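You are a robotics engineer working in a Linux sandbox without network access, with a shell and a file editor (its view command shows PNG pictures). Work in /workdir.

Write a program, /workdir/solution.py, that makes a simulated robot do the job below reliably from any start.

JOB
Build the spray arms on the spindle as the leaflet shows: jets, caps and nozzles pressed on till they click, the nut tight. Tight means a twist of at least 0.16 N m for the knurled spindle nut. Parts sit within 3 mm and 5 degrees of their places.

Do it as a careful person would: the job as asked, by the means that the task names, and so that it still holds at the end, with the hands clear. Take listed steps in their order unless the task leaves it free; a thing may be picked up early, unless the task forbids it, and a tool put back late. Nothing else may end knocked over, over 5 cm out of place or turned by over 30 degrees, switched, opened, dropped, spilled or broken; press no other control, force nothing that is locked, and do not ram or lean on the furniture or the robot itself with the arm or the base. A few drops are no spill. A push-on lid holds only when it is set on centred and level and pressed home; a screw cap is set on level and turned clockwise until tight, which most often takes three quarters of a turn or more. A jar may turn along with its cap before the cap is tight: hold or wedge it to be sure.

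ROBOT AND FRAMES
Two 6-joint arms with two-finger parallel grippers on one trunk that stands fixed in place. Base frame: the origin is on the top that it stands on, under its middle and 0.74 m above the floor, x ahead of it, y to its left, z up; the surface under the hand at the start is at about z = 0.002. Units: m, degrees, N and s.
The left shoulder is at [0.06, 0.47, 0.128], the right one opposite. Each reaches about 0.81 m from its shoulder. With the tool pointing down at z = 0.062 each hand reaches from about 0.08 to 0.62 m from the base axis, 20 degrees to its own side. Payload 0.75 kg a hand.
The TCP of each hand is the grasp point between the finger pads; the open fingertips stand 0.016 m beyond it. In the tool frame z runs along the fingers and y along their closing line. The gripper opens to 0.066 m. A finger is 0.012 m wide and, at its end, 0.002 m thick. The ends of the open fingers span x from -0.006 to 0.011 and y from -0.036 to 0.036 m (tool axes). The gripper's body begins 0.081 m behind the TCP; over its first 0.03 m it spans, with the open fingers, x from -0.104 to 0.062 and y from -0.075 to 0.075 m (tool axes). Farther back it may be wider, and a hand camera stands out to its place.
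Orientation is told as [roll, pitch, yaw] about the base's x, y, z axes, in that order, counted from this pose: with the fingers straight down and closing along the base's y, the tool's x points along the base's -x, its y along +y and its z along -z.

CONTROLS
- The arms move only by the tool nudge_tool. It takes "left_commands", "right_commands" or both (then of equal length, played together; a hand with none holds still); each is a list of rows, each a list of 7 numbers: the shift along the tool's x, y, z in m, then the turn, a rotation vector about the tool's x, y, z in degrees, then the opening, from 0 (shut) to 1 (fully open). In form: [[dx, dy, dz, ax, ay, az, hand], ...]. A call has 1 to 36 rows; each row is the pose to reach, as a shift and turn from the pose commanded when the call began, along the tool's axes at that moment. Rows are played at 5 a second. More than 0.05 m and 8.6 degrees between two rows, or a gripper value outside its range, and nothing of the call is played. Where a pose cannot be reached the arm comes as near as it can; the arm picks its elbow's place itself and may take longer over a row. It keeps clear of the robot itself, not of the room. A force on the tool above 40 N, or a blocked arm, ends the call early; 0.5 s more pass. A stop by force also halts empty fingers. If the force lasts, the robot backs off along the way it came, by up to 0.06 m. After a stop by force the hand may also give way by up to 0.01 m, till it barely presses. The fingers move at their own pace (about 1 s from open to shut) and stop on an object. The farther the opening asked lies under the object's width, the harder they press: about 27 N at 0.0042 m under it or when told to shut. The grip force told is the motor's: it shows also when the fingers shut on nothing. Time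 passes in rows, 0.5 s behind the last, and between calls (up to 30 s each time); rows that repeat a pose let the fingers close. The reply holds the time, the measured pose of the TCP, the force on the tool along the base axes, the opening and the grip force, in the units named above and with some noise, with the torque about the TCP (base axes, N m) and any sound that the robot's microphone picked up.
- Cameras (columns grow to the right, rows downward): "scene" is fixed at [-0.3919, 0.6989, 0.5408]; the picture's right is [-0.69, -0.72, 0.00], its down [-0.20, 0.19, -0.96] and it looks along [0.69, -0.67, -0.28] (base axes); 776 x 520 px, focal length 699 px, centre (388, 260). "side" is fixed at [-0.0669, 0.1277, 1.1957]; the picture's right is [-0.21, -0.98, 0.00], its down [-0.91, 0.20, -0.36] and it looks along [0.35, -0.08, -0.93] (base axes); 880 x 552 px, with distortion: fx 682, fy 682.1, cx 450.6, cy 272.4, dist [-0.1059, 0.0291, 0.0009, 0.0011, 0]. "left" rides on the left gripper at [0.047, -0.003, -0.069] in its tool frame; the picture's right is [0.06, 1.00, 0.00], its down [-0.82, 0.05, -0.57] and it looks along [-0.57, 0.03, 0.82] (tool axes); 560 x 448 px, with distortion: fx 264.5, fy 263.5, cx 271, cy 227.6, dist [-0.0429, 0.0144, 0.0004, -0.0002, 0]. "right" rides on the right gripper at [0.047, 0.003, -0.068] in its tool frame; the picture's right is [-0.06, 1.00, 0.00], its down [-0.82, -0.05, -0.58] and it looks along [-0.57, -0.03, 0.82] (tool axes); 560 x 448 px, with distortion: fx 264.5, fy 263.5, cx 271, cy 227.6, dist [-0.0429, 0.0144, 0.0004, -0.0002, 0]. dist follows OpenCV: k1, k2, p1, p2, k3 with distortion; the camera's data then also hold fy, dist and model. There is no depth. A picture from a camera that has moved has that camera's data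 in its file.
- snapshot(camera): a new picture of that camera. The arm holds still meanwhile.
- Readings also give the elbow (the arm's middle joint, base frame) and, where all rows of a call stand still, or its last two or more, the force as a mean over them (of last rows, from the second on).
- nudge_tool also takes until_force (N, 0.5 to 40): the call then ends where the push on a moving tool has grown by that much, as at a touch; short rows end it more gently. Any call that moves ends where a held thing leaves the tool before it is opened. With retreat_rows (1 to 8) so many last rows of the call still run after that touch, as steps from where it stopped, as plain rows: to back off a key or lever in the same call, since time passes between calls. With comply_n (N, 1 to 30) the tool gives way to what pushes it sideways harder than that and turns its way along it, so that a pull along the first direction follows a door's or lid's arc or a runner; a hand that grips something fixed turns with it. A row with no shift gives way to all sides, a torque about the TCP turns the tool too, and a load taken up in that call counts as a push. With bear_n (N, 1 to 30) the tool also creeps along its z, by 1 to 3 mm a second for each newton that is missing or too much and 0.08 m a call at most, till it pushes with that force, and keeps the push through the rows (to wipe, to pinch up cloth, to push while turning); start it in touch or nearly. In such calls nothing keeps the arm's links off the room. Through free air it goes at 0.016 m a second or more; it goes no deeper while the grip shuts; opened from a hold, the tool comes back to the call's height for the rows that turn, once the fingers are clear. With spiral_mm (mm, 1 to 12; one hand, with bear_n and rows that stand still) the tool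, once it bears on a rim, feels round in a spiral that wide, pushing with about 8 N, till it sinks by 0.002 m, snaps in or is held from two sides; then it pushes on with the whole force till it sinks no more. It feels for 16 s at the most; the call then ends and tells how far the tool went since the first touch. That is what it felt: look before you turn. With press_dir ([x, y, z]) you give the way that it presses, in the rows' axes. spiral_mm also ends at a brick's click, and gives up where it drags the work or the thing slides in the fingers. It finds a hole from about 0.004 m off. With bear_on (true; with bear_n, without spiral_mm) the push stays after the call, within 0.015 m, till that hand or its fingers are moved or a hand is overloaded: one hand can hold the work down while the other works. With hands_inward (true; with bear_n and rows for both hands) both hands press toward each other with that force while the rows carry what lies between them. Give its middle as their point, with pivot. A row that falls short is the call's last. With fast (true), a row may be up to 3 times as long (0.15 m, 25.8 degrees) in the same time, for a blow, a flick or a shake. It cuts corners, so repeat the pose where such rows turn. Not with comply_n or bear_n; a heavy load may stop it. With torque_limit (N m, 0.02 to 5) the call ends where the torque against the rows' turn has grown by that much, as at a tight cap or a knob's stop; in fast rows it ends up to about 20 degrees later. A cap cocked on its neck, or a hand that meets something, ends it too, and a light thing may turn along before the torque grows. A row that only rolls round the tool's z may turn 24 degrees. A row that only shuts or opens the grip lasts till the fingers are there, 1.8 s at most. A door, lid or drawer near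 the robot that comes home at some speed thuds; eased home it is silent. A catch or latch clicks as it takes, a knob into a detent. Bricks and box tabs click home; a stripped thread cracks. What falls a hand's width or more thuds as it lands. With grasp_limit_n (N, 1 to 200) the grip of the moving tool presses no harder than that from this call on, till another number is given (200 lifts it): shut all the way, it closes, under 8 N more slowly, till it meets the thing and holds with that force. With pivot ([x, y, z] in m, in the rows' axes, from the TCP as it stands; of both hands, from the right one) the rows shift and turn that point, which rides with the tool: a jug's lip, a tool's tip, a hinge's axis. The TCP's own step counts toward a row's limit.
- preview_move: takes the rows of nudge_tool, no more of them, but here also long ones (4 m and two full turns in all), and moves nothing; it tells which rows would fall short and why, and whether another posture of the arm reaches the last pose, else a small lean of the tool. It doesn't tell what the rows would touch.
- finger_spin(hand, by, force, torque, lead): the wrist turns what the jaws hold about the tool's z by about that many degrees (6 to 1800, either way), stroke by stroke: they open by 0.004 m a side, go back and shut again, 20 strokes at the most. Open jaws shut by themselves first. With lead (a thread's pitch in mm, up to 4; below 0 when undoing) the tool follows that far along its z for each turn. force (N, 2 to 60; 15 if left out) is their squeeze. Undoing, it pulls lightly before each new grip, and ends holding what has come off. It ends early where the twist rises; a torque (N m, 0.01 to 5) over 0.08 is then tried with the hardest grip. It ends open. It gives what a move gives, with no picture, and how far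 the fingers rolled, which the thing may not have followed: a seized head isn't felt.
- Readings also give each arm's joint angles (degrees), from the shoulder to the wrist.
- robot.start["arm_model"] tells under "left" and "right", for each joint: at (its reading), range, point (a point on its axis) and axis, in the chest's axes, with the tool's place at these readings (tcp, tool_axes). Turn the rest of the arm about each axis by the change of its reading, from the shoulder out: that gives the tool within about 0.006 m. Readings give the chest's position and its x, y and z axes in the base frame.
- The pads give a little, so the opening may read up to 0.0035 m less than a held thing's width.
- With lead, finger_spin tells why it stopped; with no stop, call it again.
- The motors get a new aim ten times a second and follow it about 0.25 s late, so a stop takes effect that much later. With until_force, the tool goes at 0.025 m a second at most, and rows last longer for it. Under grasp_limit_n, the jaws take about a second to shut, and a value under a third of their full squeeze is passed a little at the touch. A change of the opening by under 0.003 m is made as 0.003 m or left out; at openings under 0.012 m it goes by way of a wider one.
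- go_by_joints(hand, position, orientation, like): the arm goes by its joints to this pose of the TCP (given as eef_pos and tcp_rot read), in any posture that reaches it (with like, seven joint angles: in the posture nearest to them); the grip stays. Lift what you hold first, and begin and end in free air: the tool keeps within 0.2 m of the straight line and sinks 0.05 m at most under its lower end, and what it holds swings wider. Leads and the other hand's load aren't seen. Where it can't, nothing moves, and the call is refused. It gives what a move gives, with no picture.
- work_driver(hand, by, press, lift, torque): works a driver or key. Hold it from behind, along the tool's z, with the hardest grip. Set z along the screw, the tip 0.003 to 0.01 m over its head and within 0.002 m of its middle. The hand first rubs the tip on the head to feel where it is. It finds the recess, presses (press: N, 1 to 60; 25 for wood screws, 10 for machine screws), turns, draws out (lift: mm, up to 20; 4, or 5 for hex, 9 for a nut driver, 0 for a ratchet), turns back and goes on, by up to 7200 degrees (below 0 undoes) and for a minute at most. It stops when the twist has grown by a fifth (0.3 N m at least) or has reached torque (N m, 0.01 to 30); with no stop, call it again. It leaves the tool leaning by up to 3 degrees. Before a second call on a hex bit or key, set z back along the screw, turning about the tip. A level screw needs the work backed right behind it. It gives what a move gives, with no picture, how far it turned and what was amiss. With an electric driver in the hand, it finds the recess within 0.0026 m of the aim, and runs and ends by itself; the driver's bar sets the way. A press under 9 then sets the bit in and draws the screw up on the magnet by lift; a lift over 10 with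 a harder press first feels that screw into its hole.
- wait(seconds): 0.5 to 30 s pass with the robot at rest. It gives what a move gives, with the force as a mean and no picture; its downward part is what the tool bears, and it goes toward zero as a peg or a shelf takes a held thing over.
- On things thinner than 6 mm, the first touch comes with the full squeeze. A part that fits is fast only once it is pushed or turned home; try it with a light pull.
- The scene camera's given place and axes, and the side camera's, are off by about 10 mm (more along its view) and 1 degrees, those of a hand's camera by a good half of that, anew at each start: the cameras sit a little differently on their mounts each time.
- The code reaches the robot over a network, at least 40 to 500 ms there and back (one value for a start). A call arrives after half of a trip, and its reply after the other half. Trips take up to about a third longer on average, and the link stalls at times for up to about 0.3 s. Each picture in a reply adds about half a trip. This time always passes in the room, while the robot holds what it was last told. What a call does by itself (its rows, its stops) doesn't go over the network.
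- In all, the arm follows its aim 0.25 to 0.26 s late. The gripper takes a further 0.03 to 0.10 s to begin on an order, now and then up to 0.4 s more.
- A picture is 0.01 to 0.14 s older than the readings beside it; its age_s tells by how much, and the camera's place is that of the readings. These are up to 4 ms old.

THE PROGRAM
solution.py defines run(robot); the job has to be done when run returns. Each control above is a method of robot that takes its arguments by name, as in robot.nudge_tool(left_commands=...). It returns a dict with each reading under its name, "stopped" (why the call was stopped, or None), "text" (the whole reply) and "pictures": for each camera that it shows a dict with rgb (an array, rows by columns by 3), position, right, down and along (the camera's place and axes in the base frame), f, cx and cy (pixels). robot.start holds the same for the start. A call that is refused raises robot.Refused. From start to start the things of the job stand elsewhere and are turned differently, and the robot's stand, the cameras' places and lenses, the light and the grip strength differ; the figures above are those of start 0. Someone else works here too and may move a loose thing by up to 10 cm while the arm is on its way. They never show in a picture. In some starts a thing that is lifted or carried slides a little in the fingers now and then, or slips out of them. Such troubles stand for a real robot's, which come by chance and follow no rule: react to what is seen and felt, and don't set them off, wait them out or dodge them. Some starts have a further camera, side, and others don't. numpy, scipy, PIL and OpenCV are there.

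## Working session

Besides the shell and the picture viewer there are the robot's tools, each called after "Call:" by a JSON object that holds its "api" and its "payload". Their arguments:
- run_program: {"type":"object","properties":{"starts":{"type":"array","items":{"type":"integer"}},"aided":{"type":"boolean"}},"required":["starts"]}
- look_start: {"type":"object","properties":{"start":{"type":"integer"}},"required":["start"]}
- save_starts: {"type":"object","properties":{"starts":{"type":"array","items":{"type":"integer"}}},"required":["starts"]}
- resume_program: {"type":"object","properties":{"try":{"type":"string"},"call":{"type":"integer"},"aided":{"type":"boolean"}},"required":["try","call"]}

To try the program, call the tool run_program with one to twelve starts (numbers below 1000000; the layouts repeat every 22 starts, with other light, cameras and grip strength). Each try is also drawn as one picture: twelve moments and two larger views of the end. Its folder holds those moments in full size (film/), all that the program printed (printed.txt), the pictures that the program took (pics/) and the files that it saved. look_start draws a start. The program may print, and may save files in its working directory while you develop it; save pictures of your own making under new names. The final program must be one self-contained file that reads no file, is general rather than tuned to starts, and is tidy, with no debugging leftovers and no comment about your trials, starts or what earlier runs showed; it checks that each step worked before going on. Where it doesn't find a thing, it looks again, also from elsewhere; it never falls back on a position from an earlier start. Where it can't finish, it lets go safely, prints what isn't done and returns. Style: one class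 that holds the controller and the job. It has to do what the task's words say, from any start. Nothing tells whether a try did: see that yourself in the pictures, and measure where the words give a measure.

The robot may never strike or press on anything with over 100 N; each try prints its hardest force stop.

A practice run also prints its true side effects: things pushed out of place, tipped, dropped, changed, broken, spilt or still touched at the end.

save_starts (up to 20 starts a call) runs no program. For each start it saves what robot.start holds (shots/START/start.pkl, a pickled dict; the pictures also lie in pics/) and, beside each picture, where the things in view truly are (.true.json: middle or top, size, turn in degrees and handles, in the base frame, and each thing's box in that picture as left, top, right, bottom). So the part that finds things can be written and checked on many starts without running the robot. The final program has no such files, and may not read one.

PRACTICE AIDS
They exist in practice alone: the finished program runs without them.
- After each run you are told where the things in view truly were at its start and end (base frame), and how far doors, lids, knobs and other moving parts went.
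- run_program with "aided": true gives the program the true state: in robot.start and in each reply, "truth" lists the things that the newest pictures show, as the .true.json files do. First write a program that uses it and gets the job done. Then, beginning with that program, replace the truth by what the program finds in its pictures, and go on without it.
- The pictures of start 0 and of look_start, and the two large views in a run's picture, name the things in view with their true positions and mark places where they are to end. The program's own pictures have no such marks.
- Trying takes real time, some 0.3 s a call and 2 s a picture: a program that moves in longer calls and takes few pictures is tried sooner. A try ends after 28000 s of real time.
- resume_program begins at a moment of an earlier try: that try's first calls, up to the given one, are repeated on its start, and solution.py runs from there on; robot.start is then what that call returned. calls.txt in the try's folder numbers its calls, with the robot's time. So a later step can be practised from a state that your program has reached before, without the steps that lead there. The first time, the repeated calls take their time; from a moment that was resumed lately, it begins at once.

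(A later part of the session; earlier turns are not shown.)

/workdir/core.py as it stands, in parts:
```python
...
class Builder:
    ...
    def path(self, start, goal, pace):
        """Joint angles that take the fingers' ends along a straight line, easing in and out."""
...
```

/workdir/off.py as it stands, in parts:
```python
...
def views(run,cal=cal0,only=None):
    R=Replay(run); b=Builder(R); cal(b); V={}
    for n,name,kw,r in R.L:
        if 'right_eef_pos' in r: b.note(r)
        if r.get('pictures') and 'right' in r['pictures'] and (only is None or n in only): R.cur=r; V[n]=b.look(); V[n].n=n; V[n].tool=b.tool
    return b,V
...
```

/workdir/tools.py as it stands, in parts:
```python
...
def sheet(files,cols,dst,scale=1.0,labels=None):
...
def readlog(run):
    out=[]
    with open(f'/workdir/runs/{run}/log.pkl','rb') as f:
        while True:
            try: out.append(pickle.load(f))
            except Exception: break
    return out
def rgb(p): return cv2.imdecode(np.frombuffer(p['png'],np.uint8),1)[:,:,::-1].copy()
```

```bash
cd /workdir; cat src/3_vision.py
```

```text
# ---------------------------------------------------------------- fitting shapes to pictures

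def project(view, points):
    """Pixels of points, and whether each lies in the picture."""
    local = (points - view.camera[:3, 3]) @ view.camera[:3, :3]
    x, y = local[..., 0] / np.maximum(local[..., 2], 1e-3), local[..., 1] / np.maximum(local[..., 2], 1e-3)
    k1, k2, p1, p2, k3 = view.dist
    r2 = np.minimum(x * x + y * y, 4.0)
    gain = 1 + r2 * (k1 + r2 * (k2 + r2 * k3))
    u = view.lens[0, 0] * (x * gain + 2 * p1 * x * y + p2 * (r2 + 2 * x * x)) + view.lens[0, 2]
    v = view.lens[1, 1] * (y * gain + 2 * p2 * x * y + p1 * (r2 + 2 * y * y)) + view.lens[1, 2]
    rows, columns = view.lab.shape[:2]
    return np.stack([u, v], -1), (local[..., 2] > 0.01) & (u > 3) & (u < columns - 4) & (v > 3) & (v < rows - 4)


def sample(image, pixels):
    """Bilinear samples of an image at a 2-D array of pixels."""
    return cv2.remap(image, pixels.astype(np.float32), None, cv2.INTER_LINEAR, borderMode=cv2.BORDER_REPLICATE)


def cone(z0, z1, r0, r1=None, x=0.0, y=0.0, rims=(True, True)):
    """Upright truncated cone, sizes in mm."""
    return SimpleNamespace(round=True, x=x * MM, y=y * MM, z0=z0 * MM, z1=z1 * MM, a=r0 * MM,
                           b=(r0 if r1 is None else r1) * MM, rims=rims)


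def circle(z, r, x=0.0, y=0.0):
    """Mouth of a bore, sizes in mm."""
    return cone(z, z, r, x=x, y=y, rims=(False, True))


def box(z0, z1, half_x, half_y, x=0.0, y=0.0, rims=(True, True)):
    """Upright box, sizes in mm."""
    return SimpleNamespace(round=False, x=x * MM, y=y * MM, z0=z0 * MM, z1=z1 * MM, a=half_x * MM, b=half_y * MM, rims=rims)


def hidden(shape, points, eye, margin=-0.15 * MM):
    """Whether a shape, grown by a margin, stands between the points and the eye (all in its frame)."""
    rays = eye - points
    rays = np.where(np.abs(rays) < 1e-9, 1e-9, rays)
    result = np.zeros(len(points), bool)
    for solid in shape:
        if solid.z1 - solid.z0 < 0.5 * MM:
            continue
        start = points - [solid.x, solid.y, 0]
        ends = (np.array([[solid.z0 - margin], [solid.z1 + margin]]) - start[:, 2]) / rays[:, 2]
        near, far = np.maximum(ends.min(0), 0), np.minimum(ends.max(0), 1)
        if solid.round:
            slope = (solid.b - solid.a) / (solid.z1 - solid.z0)
            radius, growth = solid.a + margin + slope * (start[:, 2] - solid.z0), slope * rays[:, 2]
            a = rays[:, 0] ** 2 + rays[:, 1] ** 2 - growth ** 2
            b = start[:, 0] * rays[:, 0] + start[:, 1] * rays[:, 1] - radius * growth
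            c = start[:, 0] ** 2 + start[:, 1] ** 2 - radius ** 2
            steps = np.array([near, far, np.clip(-b / np.maximum(a, 1e-12), near, far)])
            result |= (near < far) & ((a * steps ** 2 + 2 * b * steps + c).min(0) < 0)
        else:
            for axis, half in enumerate((solid.a + margin, solid.b + margin)):
                ends = (np.array([[-half], [half]]) - start[:, axis]) / rays[:, axis]
                near, far = np.maximum(near, ends.min(0)), np.minimum(far, ends.max(0))
            result |= near < far
    return result


def outline(shape, eye, step):
    """Points and tangents of a shape's edges as seen from the eye (all in its frame)."""
    points, tangents = [], []

    def line(start, end):
        start, span = np.array(start), np.subtract(end, start)
        length = np.linalg.norm(span)
        count = int(np.clip(length / step, 1, 40))
        points.append(start + span * ((np.arange(count) + 0.5) / count)[:, None])
        tangents.append(np.tile(span / length, (count, 1)))

    for solid in shape:
        centre = np.array([solid.x, solid.y, 0])
        if solid.round:
            for wanted, z, radius in zip(solid.rims, (solid.z0, solid.z1), (solid.a, solid.b)):
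                if wanted:
                    angle = np.linspace(0, 2 * np.pi, int(np.clip(2 * np.pi * radius / step, 10, 48)), endpoint=False)
                    points.append(centre + np.stack([radius * np.cos(angle), radius * np.sin(angle), 0 * angle + z], 1))
                    tangents.append(np.stack([-np.sin(angle), np.cos(angle), 0 * angle], 1))
            if solid.z1 - solid.z0 > 1.5 * MM:
                x, y, z = eye - centre
                cosine = (solid.a + (solid.b - solid.a) * (z - solid.z0) / (solid.z1 - solid.z0)) / max(np.hypot(x, y), 1e-6)
                for sign in (-1, 1) if abs(cosine) < 0.95 else ():
                    angle = np.arctan2(y, x) + sign * np.arccos(cosine)
                    out = np.array([np.cos(angle), np.sin(angle), 0])
                    line(centre + solid.a * out + [0, 0, solid.z0], centre + solid.b * out + [0, 0, solid.z1])
        else:
            corners = centre + np.array([[1, 1, 0], [-1, 1, 0], [-1, -1, 0], [1, -1, 0]]) * [solid.a, solid.b, 0]
            for k in range(4):
                for wanted, z in zip(solid.rims, (solid.z0, solid.z1)):
                    if wanted:
                        line(corners[k - 1] + [0, 0, z], corners[k] + [0, 0, z])
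                if solid.z1 - solid.z0 > 20 * MM:
                    line(corners[k] + [0, 0, solid.z0], corners[k] + [0, 0, solid.z1])
    points, tangents = np.vstack(points), np.vstack(tangents)
    keep = ~hidden(shape, points, eye)
    return points[keep], tangents[keep]


def edge_points(view, shape, place, covers=()):
    """The edge points of a placed shape that a view can show: points (in the shape's frame), pixels and normals."""
    eye = carry(inverse(place), view.camera[:3, 3])
    points, tangents = outline(shape, eye, 3 * np.linalg.norm(eye) / view.lens[0, 0])
    world = carry(place, points)
    pixels, keep = project(view, world)
    along = project(view, carry(place, points + 0.2 * MM * tangents))[0] - pixels
    normals = along[:, ::-1] * [1, -1] / (np.linalg.norm(along, axis=1, keepdims=True) + 1e-9)
    for cover, where in covers:
        back = inverse(where)
        keep &= ~hidden(cover, carry(back, world), carry(back, view.camera[:3, 3]), 0.4 * MM)
    if view.fingers is not None and keep.any():
        keep &= sample(view.fingers, pixels[None])[0] == 0
    return points[keep], pixels[keep], normals[keep]


def find_edges(view, pixels, normals, reach, tint=1.0):
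    """Distance along each normal to the likeliest edge within reach (px), and that edge's strength."""
    steps = np.arange(-reach - 1.5, reach + 1.51, 0.5)
    line = pixels[:, None] + steps[:, None] * normals[:, None]
    side = normals[:, None, ::-1] * [1, -1]
    colour = (sample(view.lab, line) + sample(view.lab, line + side) + sample(view.lab, line - side)) / 3
    slope = np.linalg.norm((colour[:, 3:] - colour[:, :-3]) * np.float32([1, tint, tint]), axis=2)
    steps = (steps[3:] + steps[:-3]) / 2
    left, middle, right = slope[:, :-2], slope[:, 1:-1], slope[:, 2:]
    score = np.sqrt(middle) * ((middle >= left) & (middle > right)) * np.exp(-0.5 * (steps[1:-1] / reach) ** 2)
    rows, best = np.arange(len(pixels)), score.argmax(1)
    left, middle, right = left[rows, best], middle[rows, best], right[rows, best]
    shift = 0.25 * (right - left) / np.maximum(2 * middle - left - right, 1e-6)
    return steps[1:-1][best] + np.clip(shift, -0.25, 0.25), middle * (score[rows, best] > 0)


def fit_shape(views, shape, place, doubt, reaches, covers=(), tint=1.0):
    """Move a shape till its edges lie on those in the views.

    doubt holds how far off the given place may be: three lengths and three angles, along and about its parent's axes.
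    Returns the new place and the share of the shape's edge points that found an edge there.
    """
    state, share = np.zeros(6), 0.0
    weight = np.diag(1 / np.square(doubt))

    def placed(change):
        return pose(place[:3, 3] + change[:3], turn(change[3:]) @ place[:3, :3])

    for reach in reaches:
        slopes, gaps, strengths = [], [], []
        for view in views:
            points, pixels, normals = edge_points(view, shape, placed(state), covers)
            if len(points) < 4:
                continue
            gap, strength = find_edges(view, pixels, normals, reach, tint)
            moved = [project(view, carry(placed(state + 1e-5 * unit), points))[0] for unit in np.eye(6)]
            slopes.append(((np.array(moved) - pixels) * normals).sum(2).T / 1e-5)
            gaps.append(gap)
            strengths.append(strength)
        if not gaps:
            return place, 0.0
        slope, gap, strength = np.vstack(slopes), np.concatenate(gaps), np.concatenate(strengths)
        trust = np.clip((strength - 1.5) / 8, 0, 1)
        step = np.zeros(6)
        for scale in np.geomspace(reach, max(reach / 4, 0.4), 6):
            pull = trust / (1 + ((gap - slope @ step) / scale) ** 2) / max(scale, 1) ** 2
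            step = np.linalg.solve(slope.T @ (slope * pull[:, None]) + weight, slope.T @ (pull * gap) - weight @ state)
        state += step
        share = np.mean((np.abs(gap - slope @ step) < 0.8) & (strength > 2.5))
    return placed(state), share


def finger_mask(view, mount, width):
    """Where the fingers cover a view."""
    mask = np.zeros(view.rgb.shape[:2], np.uint8)
    corners = np.array([[-1, 0, 17], [9.5, 0, 17], [9.5, 2, 17], [23, 19, -38], [30, 70, -45], [-40, 70, -66], [-14, 4, -66]])
    for side in (-1, 1):
        local = carry(inverse(mount), (corners * MM + [0, width / 2, 0]) * [1, side, 1])
        cv2.fillPoly(mask, [np.int32((local / local[:, 2:]) @ view.lens[:2].T)], 255)
    return cv2.dilate(mask, np.ones((9, 9), np.uint8))
```

```bash
cd /workdir; cat src/6_control.py
```

```text
# ---------------------------------------------------------------- controller and job

class Builder:
    """Drives the right arm, finds the parts with its camera and builds them up."""

    def __init__(self, robot):
        self.robot = robot
        self.offsets, self.flex = np.zeros(6), np.zeros(6)
        self.lags = np.array([[-0.15, 0.0, -0.8, -0.2, -0.25, -0.15], [0.15, -0.1, -0.2, 0.2, 0.25, 0.15]]) * DEG
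        self.opening = FULL_OPENING
        self.clicks = 0
        self.note(robot.start)
        self.told_mount = inverse(self.tool) @ self.told_camera(robot.snapshot(camera="right")["pictures"]["right"])
        self.mount = self.told_mount
        self.aim = self.joints

    # ------------------------------------------------------------ state of the arm

    def note(self, reply):
        """Take in the readings of a reply."""
        rotation = Rotation.from_euler("xyz", reply["right_tcp_rot"], degrees=True).as_matrix() @ DOWNWARD
        self.joints = joint_angles(pose(reply["right_eef_pos"], rotation))
        self.width = reply["right_gripper_width"]
        self.clicks += sum("snap" in line or "click" in line for line in reply["text"].splitlines() if line.startswith("heard"))
        self.reply = reply

    def true_pose(self, joints):
        return chain(joints + self.offsets + self.flex * own_weight(joints))[0]

    def joints_for(self, tool):
        joints = joint_angles(tool) - self.offsets
        return joints - self.flex * own_weight(joints)

    def reaches(self, tool):
        joints = self.joints_for(tool)
        return np.all(joints > JOINT_RANGE[0]) and np.all(joints < JOINT_RANGE[1])

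    @property
    def tool(self):
        return self.true_pose(self.joints)

    @property
    def tips(self):
        return carry(self.tool, TIPS)

    def friction_band(self, joints):
        """How far a joint's aim has to lead for the joint to turn backward, and forward."""
        band = self.lags.copy()
        band[0, 1] -= 0.28 * DEG * own_weight(joints)[1]
        return band

    # ------------------------------------------------------------ moving

    def play(self, aims):
        """Lead the motors through these joint aims; False if the robot stopped the move."""
        steps = []
        for before, after in zip([self.aim] + aims, aims):
            step = inverse(chain(before)[0]) @ chain(after)[0]
            count = int(max(np.linalg.norm(step[:3, 3]) / (45 * MM), np.linalg.norm(turn_vector(step[:3, :3])) / (8 * DEG))) + 1
            steps += list(np.linspace(before, after, count + 1)[1:])
        while steps:
            batch, steps = steps[:36], steps[36:]
            shifts = [inverse(chain(self.aim)[0]) @ chain(aim)[0] for aim in batch]
            rows = [[*shift[:3, 3], *turn_vector(shift[:3, :3]) / DEG, min(self.opening / FULL_OPENING, 1)] for shift in shifts]
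            self.note(self.robot.nudge_tool(right_commands=np.array(rows).tolist()))
            self.aim = batch[-1]
            if self.reply["stopped"]:
                self.relax()
                return False
        return True

    def relax(self):
        """Set the motors' aim anew, so that the arm rests where it is."""
        self.aim = self.joints + self.friction_band(self.joints).mean(0)
        tool = chain(self.aim)[0]
        angles = Rotation.from_matrix(tool[:3, :3] @ DOWNWARD).as_euler("xyz", degrees=True)
        self.note(self.robot.go_by_joints(hand="right", position=tool[:3, 3].tolist(), orientation=angles.tolist()))

    def path(self, start, goal, pace):
        """Joint angles that take the fingers' ends along a straight line, easing in and out."""
        first, last = self.joints_for(start), self.joints_for(goal)
        ends = carry(start, TIPS), carry(goal, TIPS)
        swing = max(np.abs(last - first).max(), np.linalg.norm(turn_vector(start[:3, :3].T @ goal[:3, :3])))
        count = int(1.25 * max(np.linalg.norm(ends[1] - ends[0]) / pace, swing / (7 * DEG))) + 1
        shares = np.arange(1, count + 1) / count
        result = []
        for share in shares - np.sin(2 * np.pi * shares) / (10 * np.pi):
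            rotation = self.true_pose(first + share * (last - first))[:3, :3]
            result.append(self.joints_for(pose(ends[0] + share * (ends[1] - ends[0]) - rotation @ TIPS, rotation)))
        return result

    def move(self, *goals, pace=30 * MM):
        """Go through poses of the tool, leading each joint by what its friction and load take."""
        lead, joints, aims = self.aim - self.joints, self.joints, []
        for start, goal in zip((self.tool,) + goals, goals):
            for ahead in self.path(start, goal, pace):
                change, band = ahead - joints, self.friction_band(ahead)
                lead = lead + np.clip(np.abs(change) / (0.05 * DEG), 0, 1) * (np.where(change > 0, band[1], band[0]) - lead)
                joints = ahead
                aims.append(joints + lead)
        if not self.play(aims):
            raise Trouble("the hand met something")
        for joint in np.flatnonzero(np.abs(change) > 0.3 * DEG):
            self.lags[int(change[joint] > 0), joint] += 0.1 * np.clip(joints[joint] - self.joints[joint], -0.5 * DEG, 0.5 * DEG)

    def settle(self, goal, within=1.5 * MM, pace=10 * MM):
        """Move, and correct till the fingers' ends are that near their goal."""
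        for _ in range(5):
            self.move(goal, pace=pace)
            if np.linalg.norm(self.tips - carry(goal, TIPS)) < within:
                return

    def miss(self, point, goal):
        """By how much a point of the tool would miss a goal if the shoulder alone lowered it."""
        gap, arc = goal - carry(self.tool, point), point_slopes(self.joints, point)[:, 1]
        return (gap - arc * gap[2] / arc[2])[:2]

    def trim(self, point, goal, within):
        """Bring a point of the tool over a goal with the wrist alone, shaking its joints free of their friction."""
        for _ in range(10):
            gap = self.miss(point, goal)
            if np.linalg.norm(gap) < within:
                return True
            slopes = point_slopes(self.joints, point)[:2, 3:5]
            change = np.linalg.solve(slopes, gap)
            loose = np.r_[0, 0, 0, np.abs(change) * np.linalg.norm(slopes, axis=0) > 0.6 * within, 0]
            middle = self.joints + self.friction_band(self.joints).mean(0) + np.r_[0, 0, 0, change, 0]
            rest = np.where(loose, middle, self.aim)
            rest[[0, 2]] = middle[[0, 2]]
            rest[1] = min(self.aim[1], self.joints[1] + self.friction_band(self.joints)[1, 1] - 0.4 * DEG)
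            self.play([rest + loose * swing * DEG for swing in (0.55, -0.45, 0.35, -0.27, 0.19, -0.1, 0)])
        return False

    def sink(self, depth):
        """Lower the hand with the shoulder alone, so that it keeps its line; returns how far the aim now lies deeper."""
        lever, free = -point_slopes(self.joints, TIPS)[2, 1], self.friction_band(self.joints)[1, 1]
        aim = self.aim.copy()
        aim[1] = max(aim[1], self.joints[1] + free - 0.15 * DEG) + depth / lever
        self.play([aim, aim])
        return (self.aim[1] - self.joints[1] - free) * lever

    def bear(self, force):
        """Push straight down with about that force (N), each joint taking its share."""
        torque = -force * point_slopes(self.joints, TIPS)[2]
        band = self.friction_band(self.joints)
        aim = self.joints + band.mean(0) + torque / STIFFNESS
        aim[1] += (band[1, 1] - band[0, 1]) / 2
        self.play([(self.aim + aim) / 2, aim, aim])

    def roll(self, angle, step, **limits):
        """Turn the last joint alone to an angle, by that much a row; False if the twist stopped it."""
        count = int(abs(angle - self.aim[5]) / step) + 1
        rows = [[0, 0, 0, 0, 0, turned / DEG, min(self.opening / FULL_OPENING, 1)]
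                for turned in np.linspace(0, angle - self.aim[5], count + 1)[1:].tolist()]
        self.note(self.robot.nudge_tool(right_commands=rows, **limits))
        self.aim = np.r_[self.aim[:5], angle]
        return not self.reply["stopped"]

    def set_fingers(self, opening):
        self.opening = opening
        self.play([self.aim])

    # ------------------------------------------------------------ looking

    @staticmethod
    def told_camera(picture):
        axes = np.array([picture["right"], picture["down"], picture["along"]]).T
        return pose(picture["position"], Rotation.from_matrix(axes).as_matrix())

    def look(self):
        """A view through the hand's camera."""
        picture = self.robot.snapshot(camera="right")["pictures"]["right"]
        self.joints = joint_angles(self.told_camera(picture) @ inverse(self.told_mount))
        rgb = np.ascontiguousarray(picture["rgb"])
        lens = np.array([[picture["f"], 0, picture["cx"]], [0, picture.get("fy", picture["f"]), picture["cy"]], [0, 0, 1]])
        view = SimpleNamespace(rgb=rgb, lab=cv2.cvtColor(rgb.astype(np.float32) / 255, cv2.COLOR_RGB2Lab), lens=lens,
                               dist=np.array(picture.get("dist", np.zeros(5)), float), joints=self.joints,
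                               camera=self.tool @ self.mount)
        view.fingers = finger_mask(view, self.mount, self.width)
        return view

    def from_hand(self, view):
        """The view, told in the tool's frame."""
        return SimpleNamespace(**{**vars(view), "camera": self.mount, "fingers": None})
```

```bash
cd /workdir; cat dev.py off.py tools.py solution.py build.sh
```

```text
import sys; sys.path.insert(0,'/workdir')
from core import *
from devlog import Logged
np.set_printoptions(precision=2,suppress=True,linewidth=200)
x0=np.array([0.349,-0.149,0.416,-0.948,-0.81,-1.48,7.646,-1.82,-3.281,-0.197,0.136,0.367,0.025,0.025,-0.001])
B0=np.array([1.287,1.422,2.2])*MM  # truth = calibrated + B0
def cal0(b):
    b.offsets=x0[:6]*DEG; b.flex=np.array([0,.025,.025,0,0,0])*DEG
    b.mount=pose(np.array([47.646,2.767,-67.492])*MM+x0[6:9]*MM,turn(x0[9:12]*DEG)@turn(np.array([-26.752,-28.661,90.225])*DEG))
def where(b,name,p,cam='right'):
    T=[t for t in b.robot.snapshot(camera=cam).get('truth',[]) if t['name']==name]
    if not T: print('   not seen',name); return
    t=min(T,key=lambda t:flat_distance(t['centre'],p)); print('   TRUE',name,t['centre'],t['yaw'],t['tilt'],t['foot_top_z']); return t
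def show(n,p): print('  ',n,p[:3,3]*1000,turn_vector(p[:3,:3])/DEG)
def extra(b): return [l[:100] for l in b.reply['text'].split('\n') if not l.startswith(('left','right_','chest','clock','right joints'))]
# offline helpers: rebuild views from a log
from dev import *
from tools import readlog,rgb,sheet,truth
from scipy.spatial import cKDTree
class Replay:
    Refused=Exception
    def __init__(s,run):
        s.L=readlog(run); s.start=s.L[0][3]; s.cur=next(r for n,name,kw,r in s.L if r.get('pictures') and 'right' in r['pictures'])
    def snapshot(s,camera):
        p=dict(s.cur['pictures']['right']); p['rgb']=rgb(p); return {'pictures':{'right':p}}
def views(run,cal=cal0,only=None):
    R=Replay(run); b=Builder(R); cal(b); V={}
    for n,name,kw,r in R.L:
        if 'right_eef_pos' in r: b.note(r)
        if r.get('pictures') and 'right' in r['pictures'] and (only is None or n in only): R.cur=r; V[n]=b.look(); V[n].n=n; V[n].tool=b.tool
    return b,V
def at(x,y,z,yaw=0): return pose(np.array([x,y,z])/1000,turn([0,0,yaw*DEG]))
def dimfit(fn,x0,views,names,reaches=(4,3,2,1.5,1.5),tint=1.0,covers=()):
    x=np.array(x0,float)
    for reach in reaches:
        obs=[]; sh,pl=fn(x)
        for v in views:
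            P,uv,nn=edge_points(v,sh,pl,covers)
            if len(P)<5: continue
            d,s=find_edges(v,uv,nn,reach,tint); J=[]; eye=carry(inverse(pl),v.camera[:3,3])
            for k in range(len(x)):
                y=x.copy(); y[k]+=0.002; sh2,pl2=fn(y)
                P2,_=outline(sh2,carry(inverse(pl2),v.camera[:3,3]),3*np.linalg.norm(eye)/v.lens[0,0])
                dd,ii=cKDTree(P2).query(P); j=((project(v,carry(pl2,P2[ii]))[0]-uv)*nn).sum(1)/0.002; j[dd>2e-5]=0; J.append(j)
            obs.append((np.array(J).T,d,np.clip(s/10,0,1)*(s>2)))
        J,d,w=[np.concatenate(a) for a in zip(*obs)]; dx=np.zeros(len(x))
        for it in range(8):
            W=w/(1+((d-J@dx)/(reach/4))**2); H=J.T@(J*W[:,None])+np.eye(len(x))*0.3; dx=np.linalg.solve(H,J.T@(W*d))
        x+=dx
    print(' '.join('%s=%.2f'%(n,a) for n,a in zip(names.split(),x)),'inl',round(((abs(d-J@dx)<.7)&(w>0)).mean(),2),len(d))
    return x
def overlay(v,items,s=4,size=None,pad=8):
    im=cv2.resize(v.rgb[:,:,::-1],None,fx=s,fy=s,interpolation=cv2.INTER_CUBIC).copy(); U=[]
    for sh,pl in items:
        P,uv,nn=edge_points(v,sh,pl); U.append(uv)
        for u in uv: cv2.circle(im,tuple(((u+.5)*s).astype(int)),1,(255,0,255),-1)
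    U=np.vstack(U)
    if len(U):
        a=np.maximum(U.min(0)-pad,0); b=U.max(0)+pad; im=im[int(a[1]*s):int(b[1]*s),int(a[0]*s):int(b[0]*s)]
    if size: k=min(size[0]/im.shape[1],size[1]/im.shape[0]); im=cv2.resize(im,None,fx=k,fy=k,interpolation=cv2.INTER_AREA if k<1 else cv2.INTER_CUBIC)
    return im
def ground(v,uv,z):
    x=cv2.undistortPoints(np.array([[uv]],float),v.lens,v.dist)[0,0]; d=v.camera[:3,:3]@np.r_[x,1]; return v.camera[:3,3]+d*(z-v.camera[2,3])/d[2]
import numpy as np, cv2, pickle, json, glob
from PIL import Image
def load(s): return pickle.load(open(f'/workdir/shots/{s}/start.pkl','rb'))
def truth(s):
    out=[]
    for f in sorted(glob.glob(f'/workdir/shots/{s}/pics/*.true.json')):
        for t in json.load(open(f))['things']:
            if not any(o['name']==t['name'] and o.get('centre')==t.get('centre') for o in out): out.append(t)
    return out
def crop(src,box,scale,dst):
    im=Image.open(src).convert('RGB').crop(box)
    im=im.resize((int(im.width*scale),int(im.height*scale)),Image.LANCZOS); im.save(dst)
def sheet(files,cols,dst,scale=1.0,labels=None):
    ims=[cv2.imread(f) if isinstance(f,str) else f for f in files]
    ims=[cv2.resize(i,None,fx=scale,fy=scale,interpolation=cv2.INTER_AREA if scale<1 else cv2.INTER_CUBIC) for i in ims]
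    h=max(i.shape[0] for i in ims); w=max(i.shape[1] for i in ims)
    rows=(len(ims)+cols-1)//cols
    S=np.zeros((rows*h,cols*w,3),np.uint8)
    for k,i in enumerate(ims):
        r,c=divmod(k,cols); S[r*h:r*h+i.shape[0],c*w:c*w+i.shape[1]]=i
        if labels: cv2.putText(S,str(labels[k]),(c*w+4,r*h+16),cv2.FONT_HERSHEY_SIMPLEX,0.55,(0,255,255),2)
    cv2.imwrite(dst,S)
def readlog(run):
    out=[]
    with open(f'/workdir/runs/{run}/log.pkl','rb') as f:
        while True:
            try: out.append(pickle.load(f))
            except Exception: break
    return out
def rgb(p): return cv2.imdecode(np.frombuffer(p['png'],np.uint8),1)[:,:,::-1].copy()
import sys; sys.path.insert(0,'/workdir')
from dev import *
def run(robot):
    b=Builder(Logged(robot)); b.relax()
    for x,y,z,a,l in SURVEY:
        b.move(hand_pose(np.array([x,y,z]),a*DEG,l*DEG)); b.look()
    print(b.lags/DEG)
cd /workdir; cat src/[1-9]_*.py > core.py
```

```bash
cd /workdir; cat exp.py
```

```text
from dev import *
def stubs(h0,h1,L): return [s for y,r,m in L for k in(-1,1) for s in (cone(h0,h1-1.5,r,y=k*y),circle(h1,m,y=k*y))]
WL=((48,4.1,2.3),(80,4.1,2.3),(112,4.1,2.3),(146,5.7,4.3)); RL=((54,3.4,1.35),(98,3.4,1.35))
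WASH=[box(0,16.8,13.5,162),cone(0,26,21.5)]+stubs(16.8,26,WL); WM=[circle(26,m,y=k*y) for y,r,m in WL for k in(-1,1)]
RINSE=[box(0,13.8,7.3,113),cone(0,30,17.1)]+stubs(13.8,23,RL); RM=[circle(23,m,y=k*y) for y,r,m in RL for k in(-1,1)]
JET=[cone(0,11,8.45,rims=(1,0)),cone(11,18,8.45,5.4,rims=(0,1))]
SH={'flushing cap':[cone(0,14.5,10.9),cone(14.5,17,10.9,9.55,rims=(0,1))],'drive jet':JET,'wash jet':JET,'rinse nozzle':[cone(0,9,7,rims=(1,0)),cone(9,17,7,4,rims=(0,1))],
 'bearing ring':[cone(0,12,16.8),circle(12,6.2)],'thrust washer':[cone(0,9,14.9),circle(9,6.2)],'spacer sleeve':[cone(0,22,11.8),circle(22,6.8)],'nut':[cone(0,8,10.5),cone(8,20,15.7),cone(20,22,15.7,14,rims=(0,1))],'wash arm':WASH,'rinse arm':RINSE}
def D(a,b,c,d,e,f): return np.array([a*MM,b*MM,c*MM,d*DEG,e*DEG,f*DEG])
def over(b,p,z,yaw=0,high=0.19):
    t=b.tips; b.move(hand_pose(np.r_[t[:2],high],heading(b.tool)),hand_pose(np.r_[p[:2],high],yaw),hand_pose(np.r_[p[:2],z],yaw))
def pick(b,name,p,up=0.003,z=0.0,high=.19,yaw=0,op=None,lean=0,dx=0):
    sh=SH[name]; p=np.r_[np.array(p)-B0[:2],z]; b.opening=op or sh[0].a*2+0.02; over(b,p,0.05,0,high); t=where(b,name,p); p[:2]=np.array(t['centre'][:2])-B0[:2] if t else p[:2]
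    P=pose(p,turn(yaw*UP)); V=[]
    for h in (0.04,0.022+up,up):
        b.settle(hand_pose(P[:3,3]+h*UP+[dx,0,0],heading(P) if 'arm' in name else yaw,lean),1.0*MM if h==up else 2*MM); V.append(b.look())
        P,s=fit_shape(V,sh,P,D(2,2,1,.1,.1,2 if 'arm' in name else .01),(4,2,1.5))
    show(f'part {s:.2f}',P); b.set_fingers(0); H=inverse(b.tool)@P; H[1,3]=0; show('hand0',H)
    b.move(lifted(b.tool,0.04)); H=held(b,name,H,b.look()); b.move(lifted(b.tool,.02)); return H
def held(b,name,H,v):
    H,s=fit_shape([b.from_hand(v)],SH[name],H,D(1,1,.5,1,3,1 if 'arm' in name else .01),(4,2,1.5)); print('   held',round(s,2),H[:3,3]*1000,H[:3,2]/DEG); return H
def armfit(b,V,shape,mouths,W,covers):
    W,s=fit_shape(V,shape,W,D(1.5,1.5,1,.3,.3,2),(5,3,1.5),covers); W2,s2=fit_shape(V,mouths,W,D(1,1,.7,.2,.2,.5),(2,1.5),list(covers)+[(shape,W)]); return W2,'%.2f %.2f'%(s,s2)
def push(b,name,H,W,y,off=(0,0),high=.19,rinse=False,yaw=0):
    shape,mouths,top=(RINSE,RM,.023) if rinse else (WASH,WM,.026)
    def goal(h): return hand_pose(carry(W,[0,y,top])+h*UP,yaw)@pose(TIPS-H[:3,3])
    over(b,carry(W,[0,y,0]),carry(goal(.025),TIPS)[2],yaw,high); V=[]
    for h in (.025,.012,.005):
        b.settle(goal(h),1.5*MM); V.append(b.look()); H=held(b,name,H,V[-1]); W,s=armfit(b,V[-1:],shape,mouths,W,[(SH[name],b.tool@H)]); print('   stub',s,carry(W,[0,y,top])*1000,heading(W)/DEG)
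    W,s=armfit(b,V,shape,mouths,W,[]); T=carry(W,[0,y,top]); print('   all ',s,T*1000); T0=T; T=T+np.r_[off,0]*MM; f=H[:3,3]
    def st(): return (carry(b.tool,f)-T0)*1000
    for k in range(10):
        if st()[2]>1.5: n=b.robot.n; ok=b.trim(f,T,.3*MM); print('   trim',ok,b.robot.n-n,st())
        lag=b.sink(2.5*MM); print('   sink',st(),'lag %.1f'%(lag*1000),b.reply['right_ft_force'][2],extra(b))
        if lag>4*MM or st()[2]<-6: break
    H=held(b,name,H,b.look()); f=H[:3,3]
    if st()[2]<-2:
        c=b.clicks
        for F in (8,12,16,20,24,28):
            b.bear(F); print('   bear',F,st(),b.reply['right_ft_force'],extra(b))
            if b.clicks>c: break
        H=held(b,name,H,b.look()); b.bear(-2); b.set_fingers(SH[name][0].a*2+.006); b.move(lifted(b.tool,.03)); b.look(); where(b,name,T); return W,None
    b.move(lifted(b.tool,.02)); return W,H

S=np.array([.3412,-.2315,0])
def thread(b,name,H,seat,yaw=0):
    def goal(z): return pose(S+z*UP,turn(yaw*UP))@inverse(H)
    t=b.tips; b.move(lifted(b.tool,.2-t[2]),goal(.195)); b.look(); b.settle(goal(.170),.8*MM); H=held(b,name,H,b.look()); b.settle(goal(.169),.8*MM)
    for z in (.158,.145,seat+.004):
        b.move(goal(z),pace=.008); print('   at',(carry(b.tool,H[:3,3])-S)*1000,z,b.reply['right_ft_force'][2])
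        if z<seat+.005: break
    b.look(); b.set_fingers(b.width+.014); b.move(lifted(b.tool,.19-b.tips[2])); print(extra(b)); b.look(); where(b,name,S)
```

```bash
cd /workdir; cat devlog.py; cat > tmp/sv.py <<'E'
import sys; sys.path.insert(0,'/workdir')
from off import *
s=sys.argv[1]
b,V=views(f'022_start{s}',lambda b:None)
V=list(V.values())[1:]
sheet([v.rgb[:,:,::-1] for v in V],6,'tmp/a.png',0.6,labels=list(range(24)))
E
python3 tmp/sv.py 2; cat ba.py | head -80
```

```text
import pickle
class Logged:
    """wraps robot, logs all calls"""
    def __init__(s,robot):
        s.r=robot; s.start=robot.start; s.Refused=robot.Refused; s.f=open('log.pkl','wb'); s.n=0
        s._put('start',{},robot.start)
    def _put(s,name,kw,r):
        r={k:v for k,v in r.items()}
        if r.get('pictures'):
            import cv2
            P={}
            for c,p in r['pictures'].items():
                P[c]={k:v for k,v in p.items() if k!='rgb'}
                P[c]['png']=cv2.imencode('.png',p['rgb'][:,:,::-1],[cv2.IMWRITE_PNG_COMPRESSION,1])[1].tobytes()
            r['pictures']=P
        pickle.dump((s.n,name,kw,r),s.f); s.f.flush(); s.n+=1
    def __getattr__(s,name):
        fn=getattr(s.r,name)
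        def call(**kw):
            try: r=fn(**kw)
            except s.Refused as e:
                s._put(name,kw,{'refused':str(e)}); raise
            s._put(name,kw,r); return r
        return call
from tools import *
from scipy.spatial.transform import Rotation as Rot
import scipy.sparse as sp, scipy.sparse.linalg as spl
np.set_printoptions(precision=3,suppress=True,linewidth=200)
def Kof(p): return np.array([[p['f'],0,p['cx']],[0,p.get('fy',p['f']),p['cy']],[0,0,1]])
def und(p,uv): return cv2.undistortPoints(np.asarray(uv,np.float64).reshape(-1,1,2),Kof(p),np.array(p.get('dist',[0.]*5),float)).reshape(-1,2)
def camR(p): 
    R=np.array([p['right'],p['down'],p['along']]).T; u,s,v=np.linalg.svd(R); return u@v
def frames(run,cam='right'):
    L=readlog(run); out=[]; last=L[0][3]
    for n,name,kw,r in L:
        if 'clock' in r: last=r
        if r.get('pictures') and cam in r['pictures']:
            p=r['pictures'][cam]; out.append(dict(n=n,p=p,rd=last,img=rgb(p),R=camR(p),t=np.array(p['position'])))
    return L,out
def tri(F,obs):
    A=np.zeros((3,3));b=np.zeros(3)
    for i,x in obs:
        d=F[i]['R']@np.r_[x,1]; d/=np.linalg.norm(d); M=np.eye(3)-np.outer(d,d); A+=M; b+=M@F[i]['t']
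    return np.linalg.solve(A+1e-9*np.eye(3),b),np.linalg.eigvalsh(A)[0]
def build(F,cam='right'):
    sift=cv2.SIFT_create(1500,contrastThreshold=0.02)
    for f in F:
        g=cv2.cvtColor(f['img'],cv2.COLOR_RGB2GRAY)
        dark=(cv2.blur(f['img'].max(2),(5,5))<75).astype(np.uint8); dark=cv2.morphologyEx(dark,cv2.MORPH_OPEN,np.ones((11,11)))
        m=255*(1-cv2.dilate(dark,np.ones((21,21))))
        k,d=sift.detectAndCompute(g,m); f['x']=und(f['p'],[a.pt for a in k]); f['d']=d; f['sz']=np.array([a.size for a in k])
    par={}
    def find(a):
        while par.setdefault(a,a)!=a: par[a]=par[par[a]]; a=par[a]
        return a
    bf=cv2.BFMatcher()
    for i in range(len(F)):
        for j in range(i+1,len(F)):
            if i>42 and j>i+2: continue
            mm=[a for a,b in bf.knnMatch(F[i]['d'],F[j]['d'],k=2) if a.distance<0.7*b.distance and F[i]['sz'][a.queryIdx]<9]
            if len(mm)<12: continue
            a=np.array([m.queryIdx for m in mm]); b=np.array([m.trainIdx for m in mm])
            E,inl=cv2.findEssentialMat(F[i]['x'][a],F[j]['x'][b],np.eye(3),cv2.RANSAC,0.999,0.6/264)
            if inl is None or inl.sum()<12: continue
            for u,v in zip(a[inl[:,0]>0],b[inl[:,0]>0]): par[find((i,u))]=find((j,v))
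    T={}
    for a in list(par): T.setdefault(find(a),[]).append(a)
    tr=[]
    for t in T.values():
        ii=[i for i,_ in t]
        if len(set(ii))<len(ii):
            t=[a for a in t if ii.count(a[0])==1]
        if len(t)<3: continue
        obs=[(i,F[i]['x'][u]) for i,u in t]; X,c=tri(F,obs)
        if c>0.02 and -1<X[2]<0.5: tr.append([X,obs])
    return tr
def solve(F,tr,iters=25,scales=(20,5,2,1,0.5)):
    ci=np.array([i for X,o in tr for i,_ in o]); pi=np.array([k for k,(X,o) in enumerate(tr) for _ in o]); xs=np.array([x for X,o in tr for _,x in o])
    X=np.array([t[0] for t in tr]); R=np.array([f['R'] for f in F]); t=np.array([f['t'] for f in F]); nc=len(F); t0=t.copy()
    for sc in scales:
      for it in range(iters//len(scales)+1):
        Y=np.einsum('nji,nj->ni',R[ci],X[pi]-t[ci]); z=np.maximum(Y[:,2],0.02); r=(Y[:,:2]/z[:,None]-xs)*264
        e=np.linalg.norm(r,axis=1); w=1/np.sqrt(1+(e/sc)**2)
        D=np.zeros((len(z),2,3)); D[:,0,0]=D[:,1,1]=264/z; D[:,:,2]=-264*Y[:,:2]/z[:,None]**2; D*=w[:,None,None]
        JX=np.einsum('nab,ncb->nac',D,R[ci]); S=np.zeros((len(z),3,3)); S[:,0,1]=-Y[:,2];S[:,0,2]=Y[:,1];S[:,1,0]=Y[:,2];S[:,1,2]=-Y[:,0];S[:,2,0]=-Y[:,1];S[:,2,1]=Y[:,0]
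        J=np.concatenate([D@S,-JX,JX],2); cols=np.concatenate([ci[:,None]*6+np.arange(6),nc*6+pi[:,None]*3+np.arange(3)],1)
        Jm=sp.csr_matrix((J.ravel(),(np.repeat(np.arange(2*len(z)),9),np.repeat(cols,2,0).ravel())),shape=(2*len(z),nc*6+3*len(X)))
        H=(Jm.T@Jm).tocsc(); g=Jm.T@(r*w[:,None]).ravel()
        H=H+sp.diags(H.diagonal()*1e-6+1.0)
        d=-spl.spsolve(H,g); dc=d[:nc*6].reshape(-1,6)
        R=R@Rot.from_rotvec(dc[:,:3]).as_matrix(); t=t+dc[:,3:]; X=X+d[nc*6:].reshape(-1,3)
      print(sc,np.median(e),(e<1).mean(),len(e))
    for k,f in enumerate(F): f['R']=R[k]; f['t']=t[k]; f['cnt']=int(((ci==k)&(e<1)).sum())
    return X
def proj(f,X):
    Y=(np.atleast_2d(X)-f['t'])@f['R']; p=f['p']
    return cv2.projectPoints(Y.astype(float),np.zeros(3),np.zeros(3),Kof(p),np.array(p.get('dist',[0.]*5),float))[0].reshape(-1,2),Y[:,2]
def umeyama(A,B):
    a=A-A.mean(0);b=B-B.mean(0);u,s,v=np.linalg.svd(b.T@a);D=np.diag([1,1,np.linalg.det(u@v)]);R=u@D@v;c=(s*np.diag(D)).sum()/(a**2).sum();return c,R,B.mean(0)-c*R@A.mean(0)
HUE={'wash jet':(100,120),'drive jet':(5,17),'flushing cap':(55,72),'rinse nozzle':(18,32),'thrust washer':(-8,4)}
def gauge(F,X,T):
    c,R,tt=umeyama(np.array([f['t'] for f in F if f['cnt']>80]),np.array([f['p']['position'] for f in F if f['cnt']>80]))
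    def app(X,c,R,tt):
        for f in F: f['R']=R@f['R']; f['t']=c*R@f['t']+ttTraceback (most recent call last):
  File "/workdir/tmp/sv.py", line 6, in <module>
    sheet([v.rgb[:,:,::-1] for v in V],6,'tmp/a.png',0.6,labels=list(range(24)))
    ~~~~~^^^^^^^^^^^^^^^^^^^^^^^^^^^^^^^^^^^^^^^^^^^^^^^^^^^^^^^^^^^^^^^^^^^^^^^
  File "/workdir/tools.py", line 21, in sheet
    if labels: cv2.putText(S,str(labels[k]),(c*w+4,r*h+16),cv2.FONT_HERSHEY_SIMPLEX,0.55,(0,255,255),2)
                                 ~~~~~~^^^
IndexError: list index out of range
```

```bash
cd /workdir; python3 - <<'E'
from tools import *
L=readlog('022_start2')
print(len(L)); print([(n,name) for n,name,kw,r in L][:12]); print([k for k in L[0][3].keys()]); print(L[0][3]['pictures'].keys())
E
sed -i 's/\[1:\]$/[2:]/' tmp/sv.py; python3 tmp/sv.py 2
```

```text
51
[(0, 'start'), (1, 'snapshot'), (2, 'go_by_joints'), (3, 'nudge_tool'), (4, 'snapshot'), (5, 'nudge_tool'), (6, 'snapshot'), (7, 'nudge_tool'), (8, 'snapshot'), (9, 'nudge_tool'), (10, 'snapshot'), (11, 'nudge_tool')]
['stopped', 'text', 'clock', 'left_eef_pos', 'left_tcp_rot', 'left_ft_force', 'left_torque', 'left_gripper_width', 'left_gripper_force', 'left_joint angles', 'left_elbow', 'right_eef_pos', 'right_tcp_rot', 'right_ft_force', 'right_torque', 'right_gripper_width', 'right_gripper_force', 'right_joint angles', 'right_elbow', 'chest position', 'chest axes', 'pictures', 'arm_model']
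dict_keys(['scene', 'right', 'left', 'side'])
```

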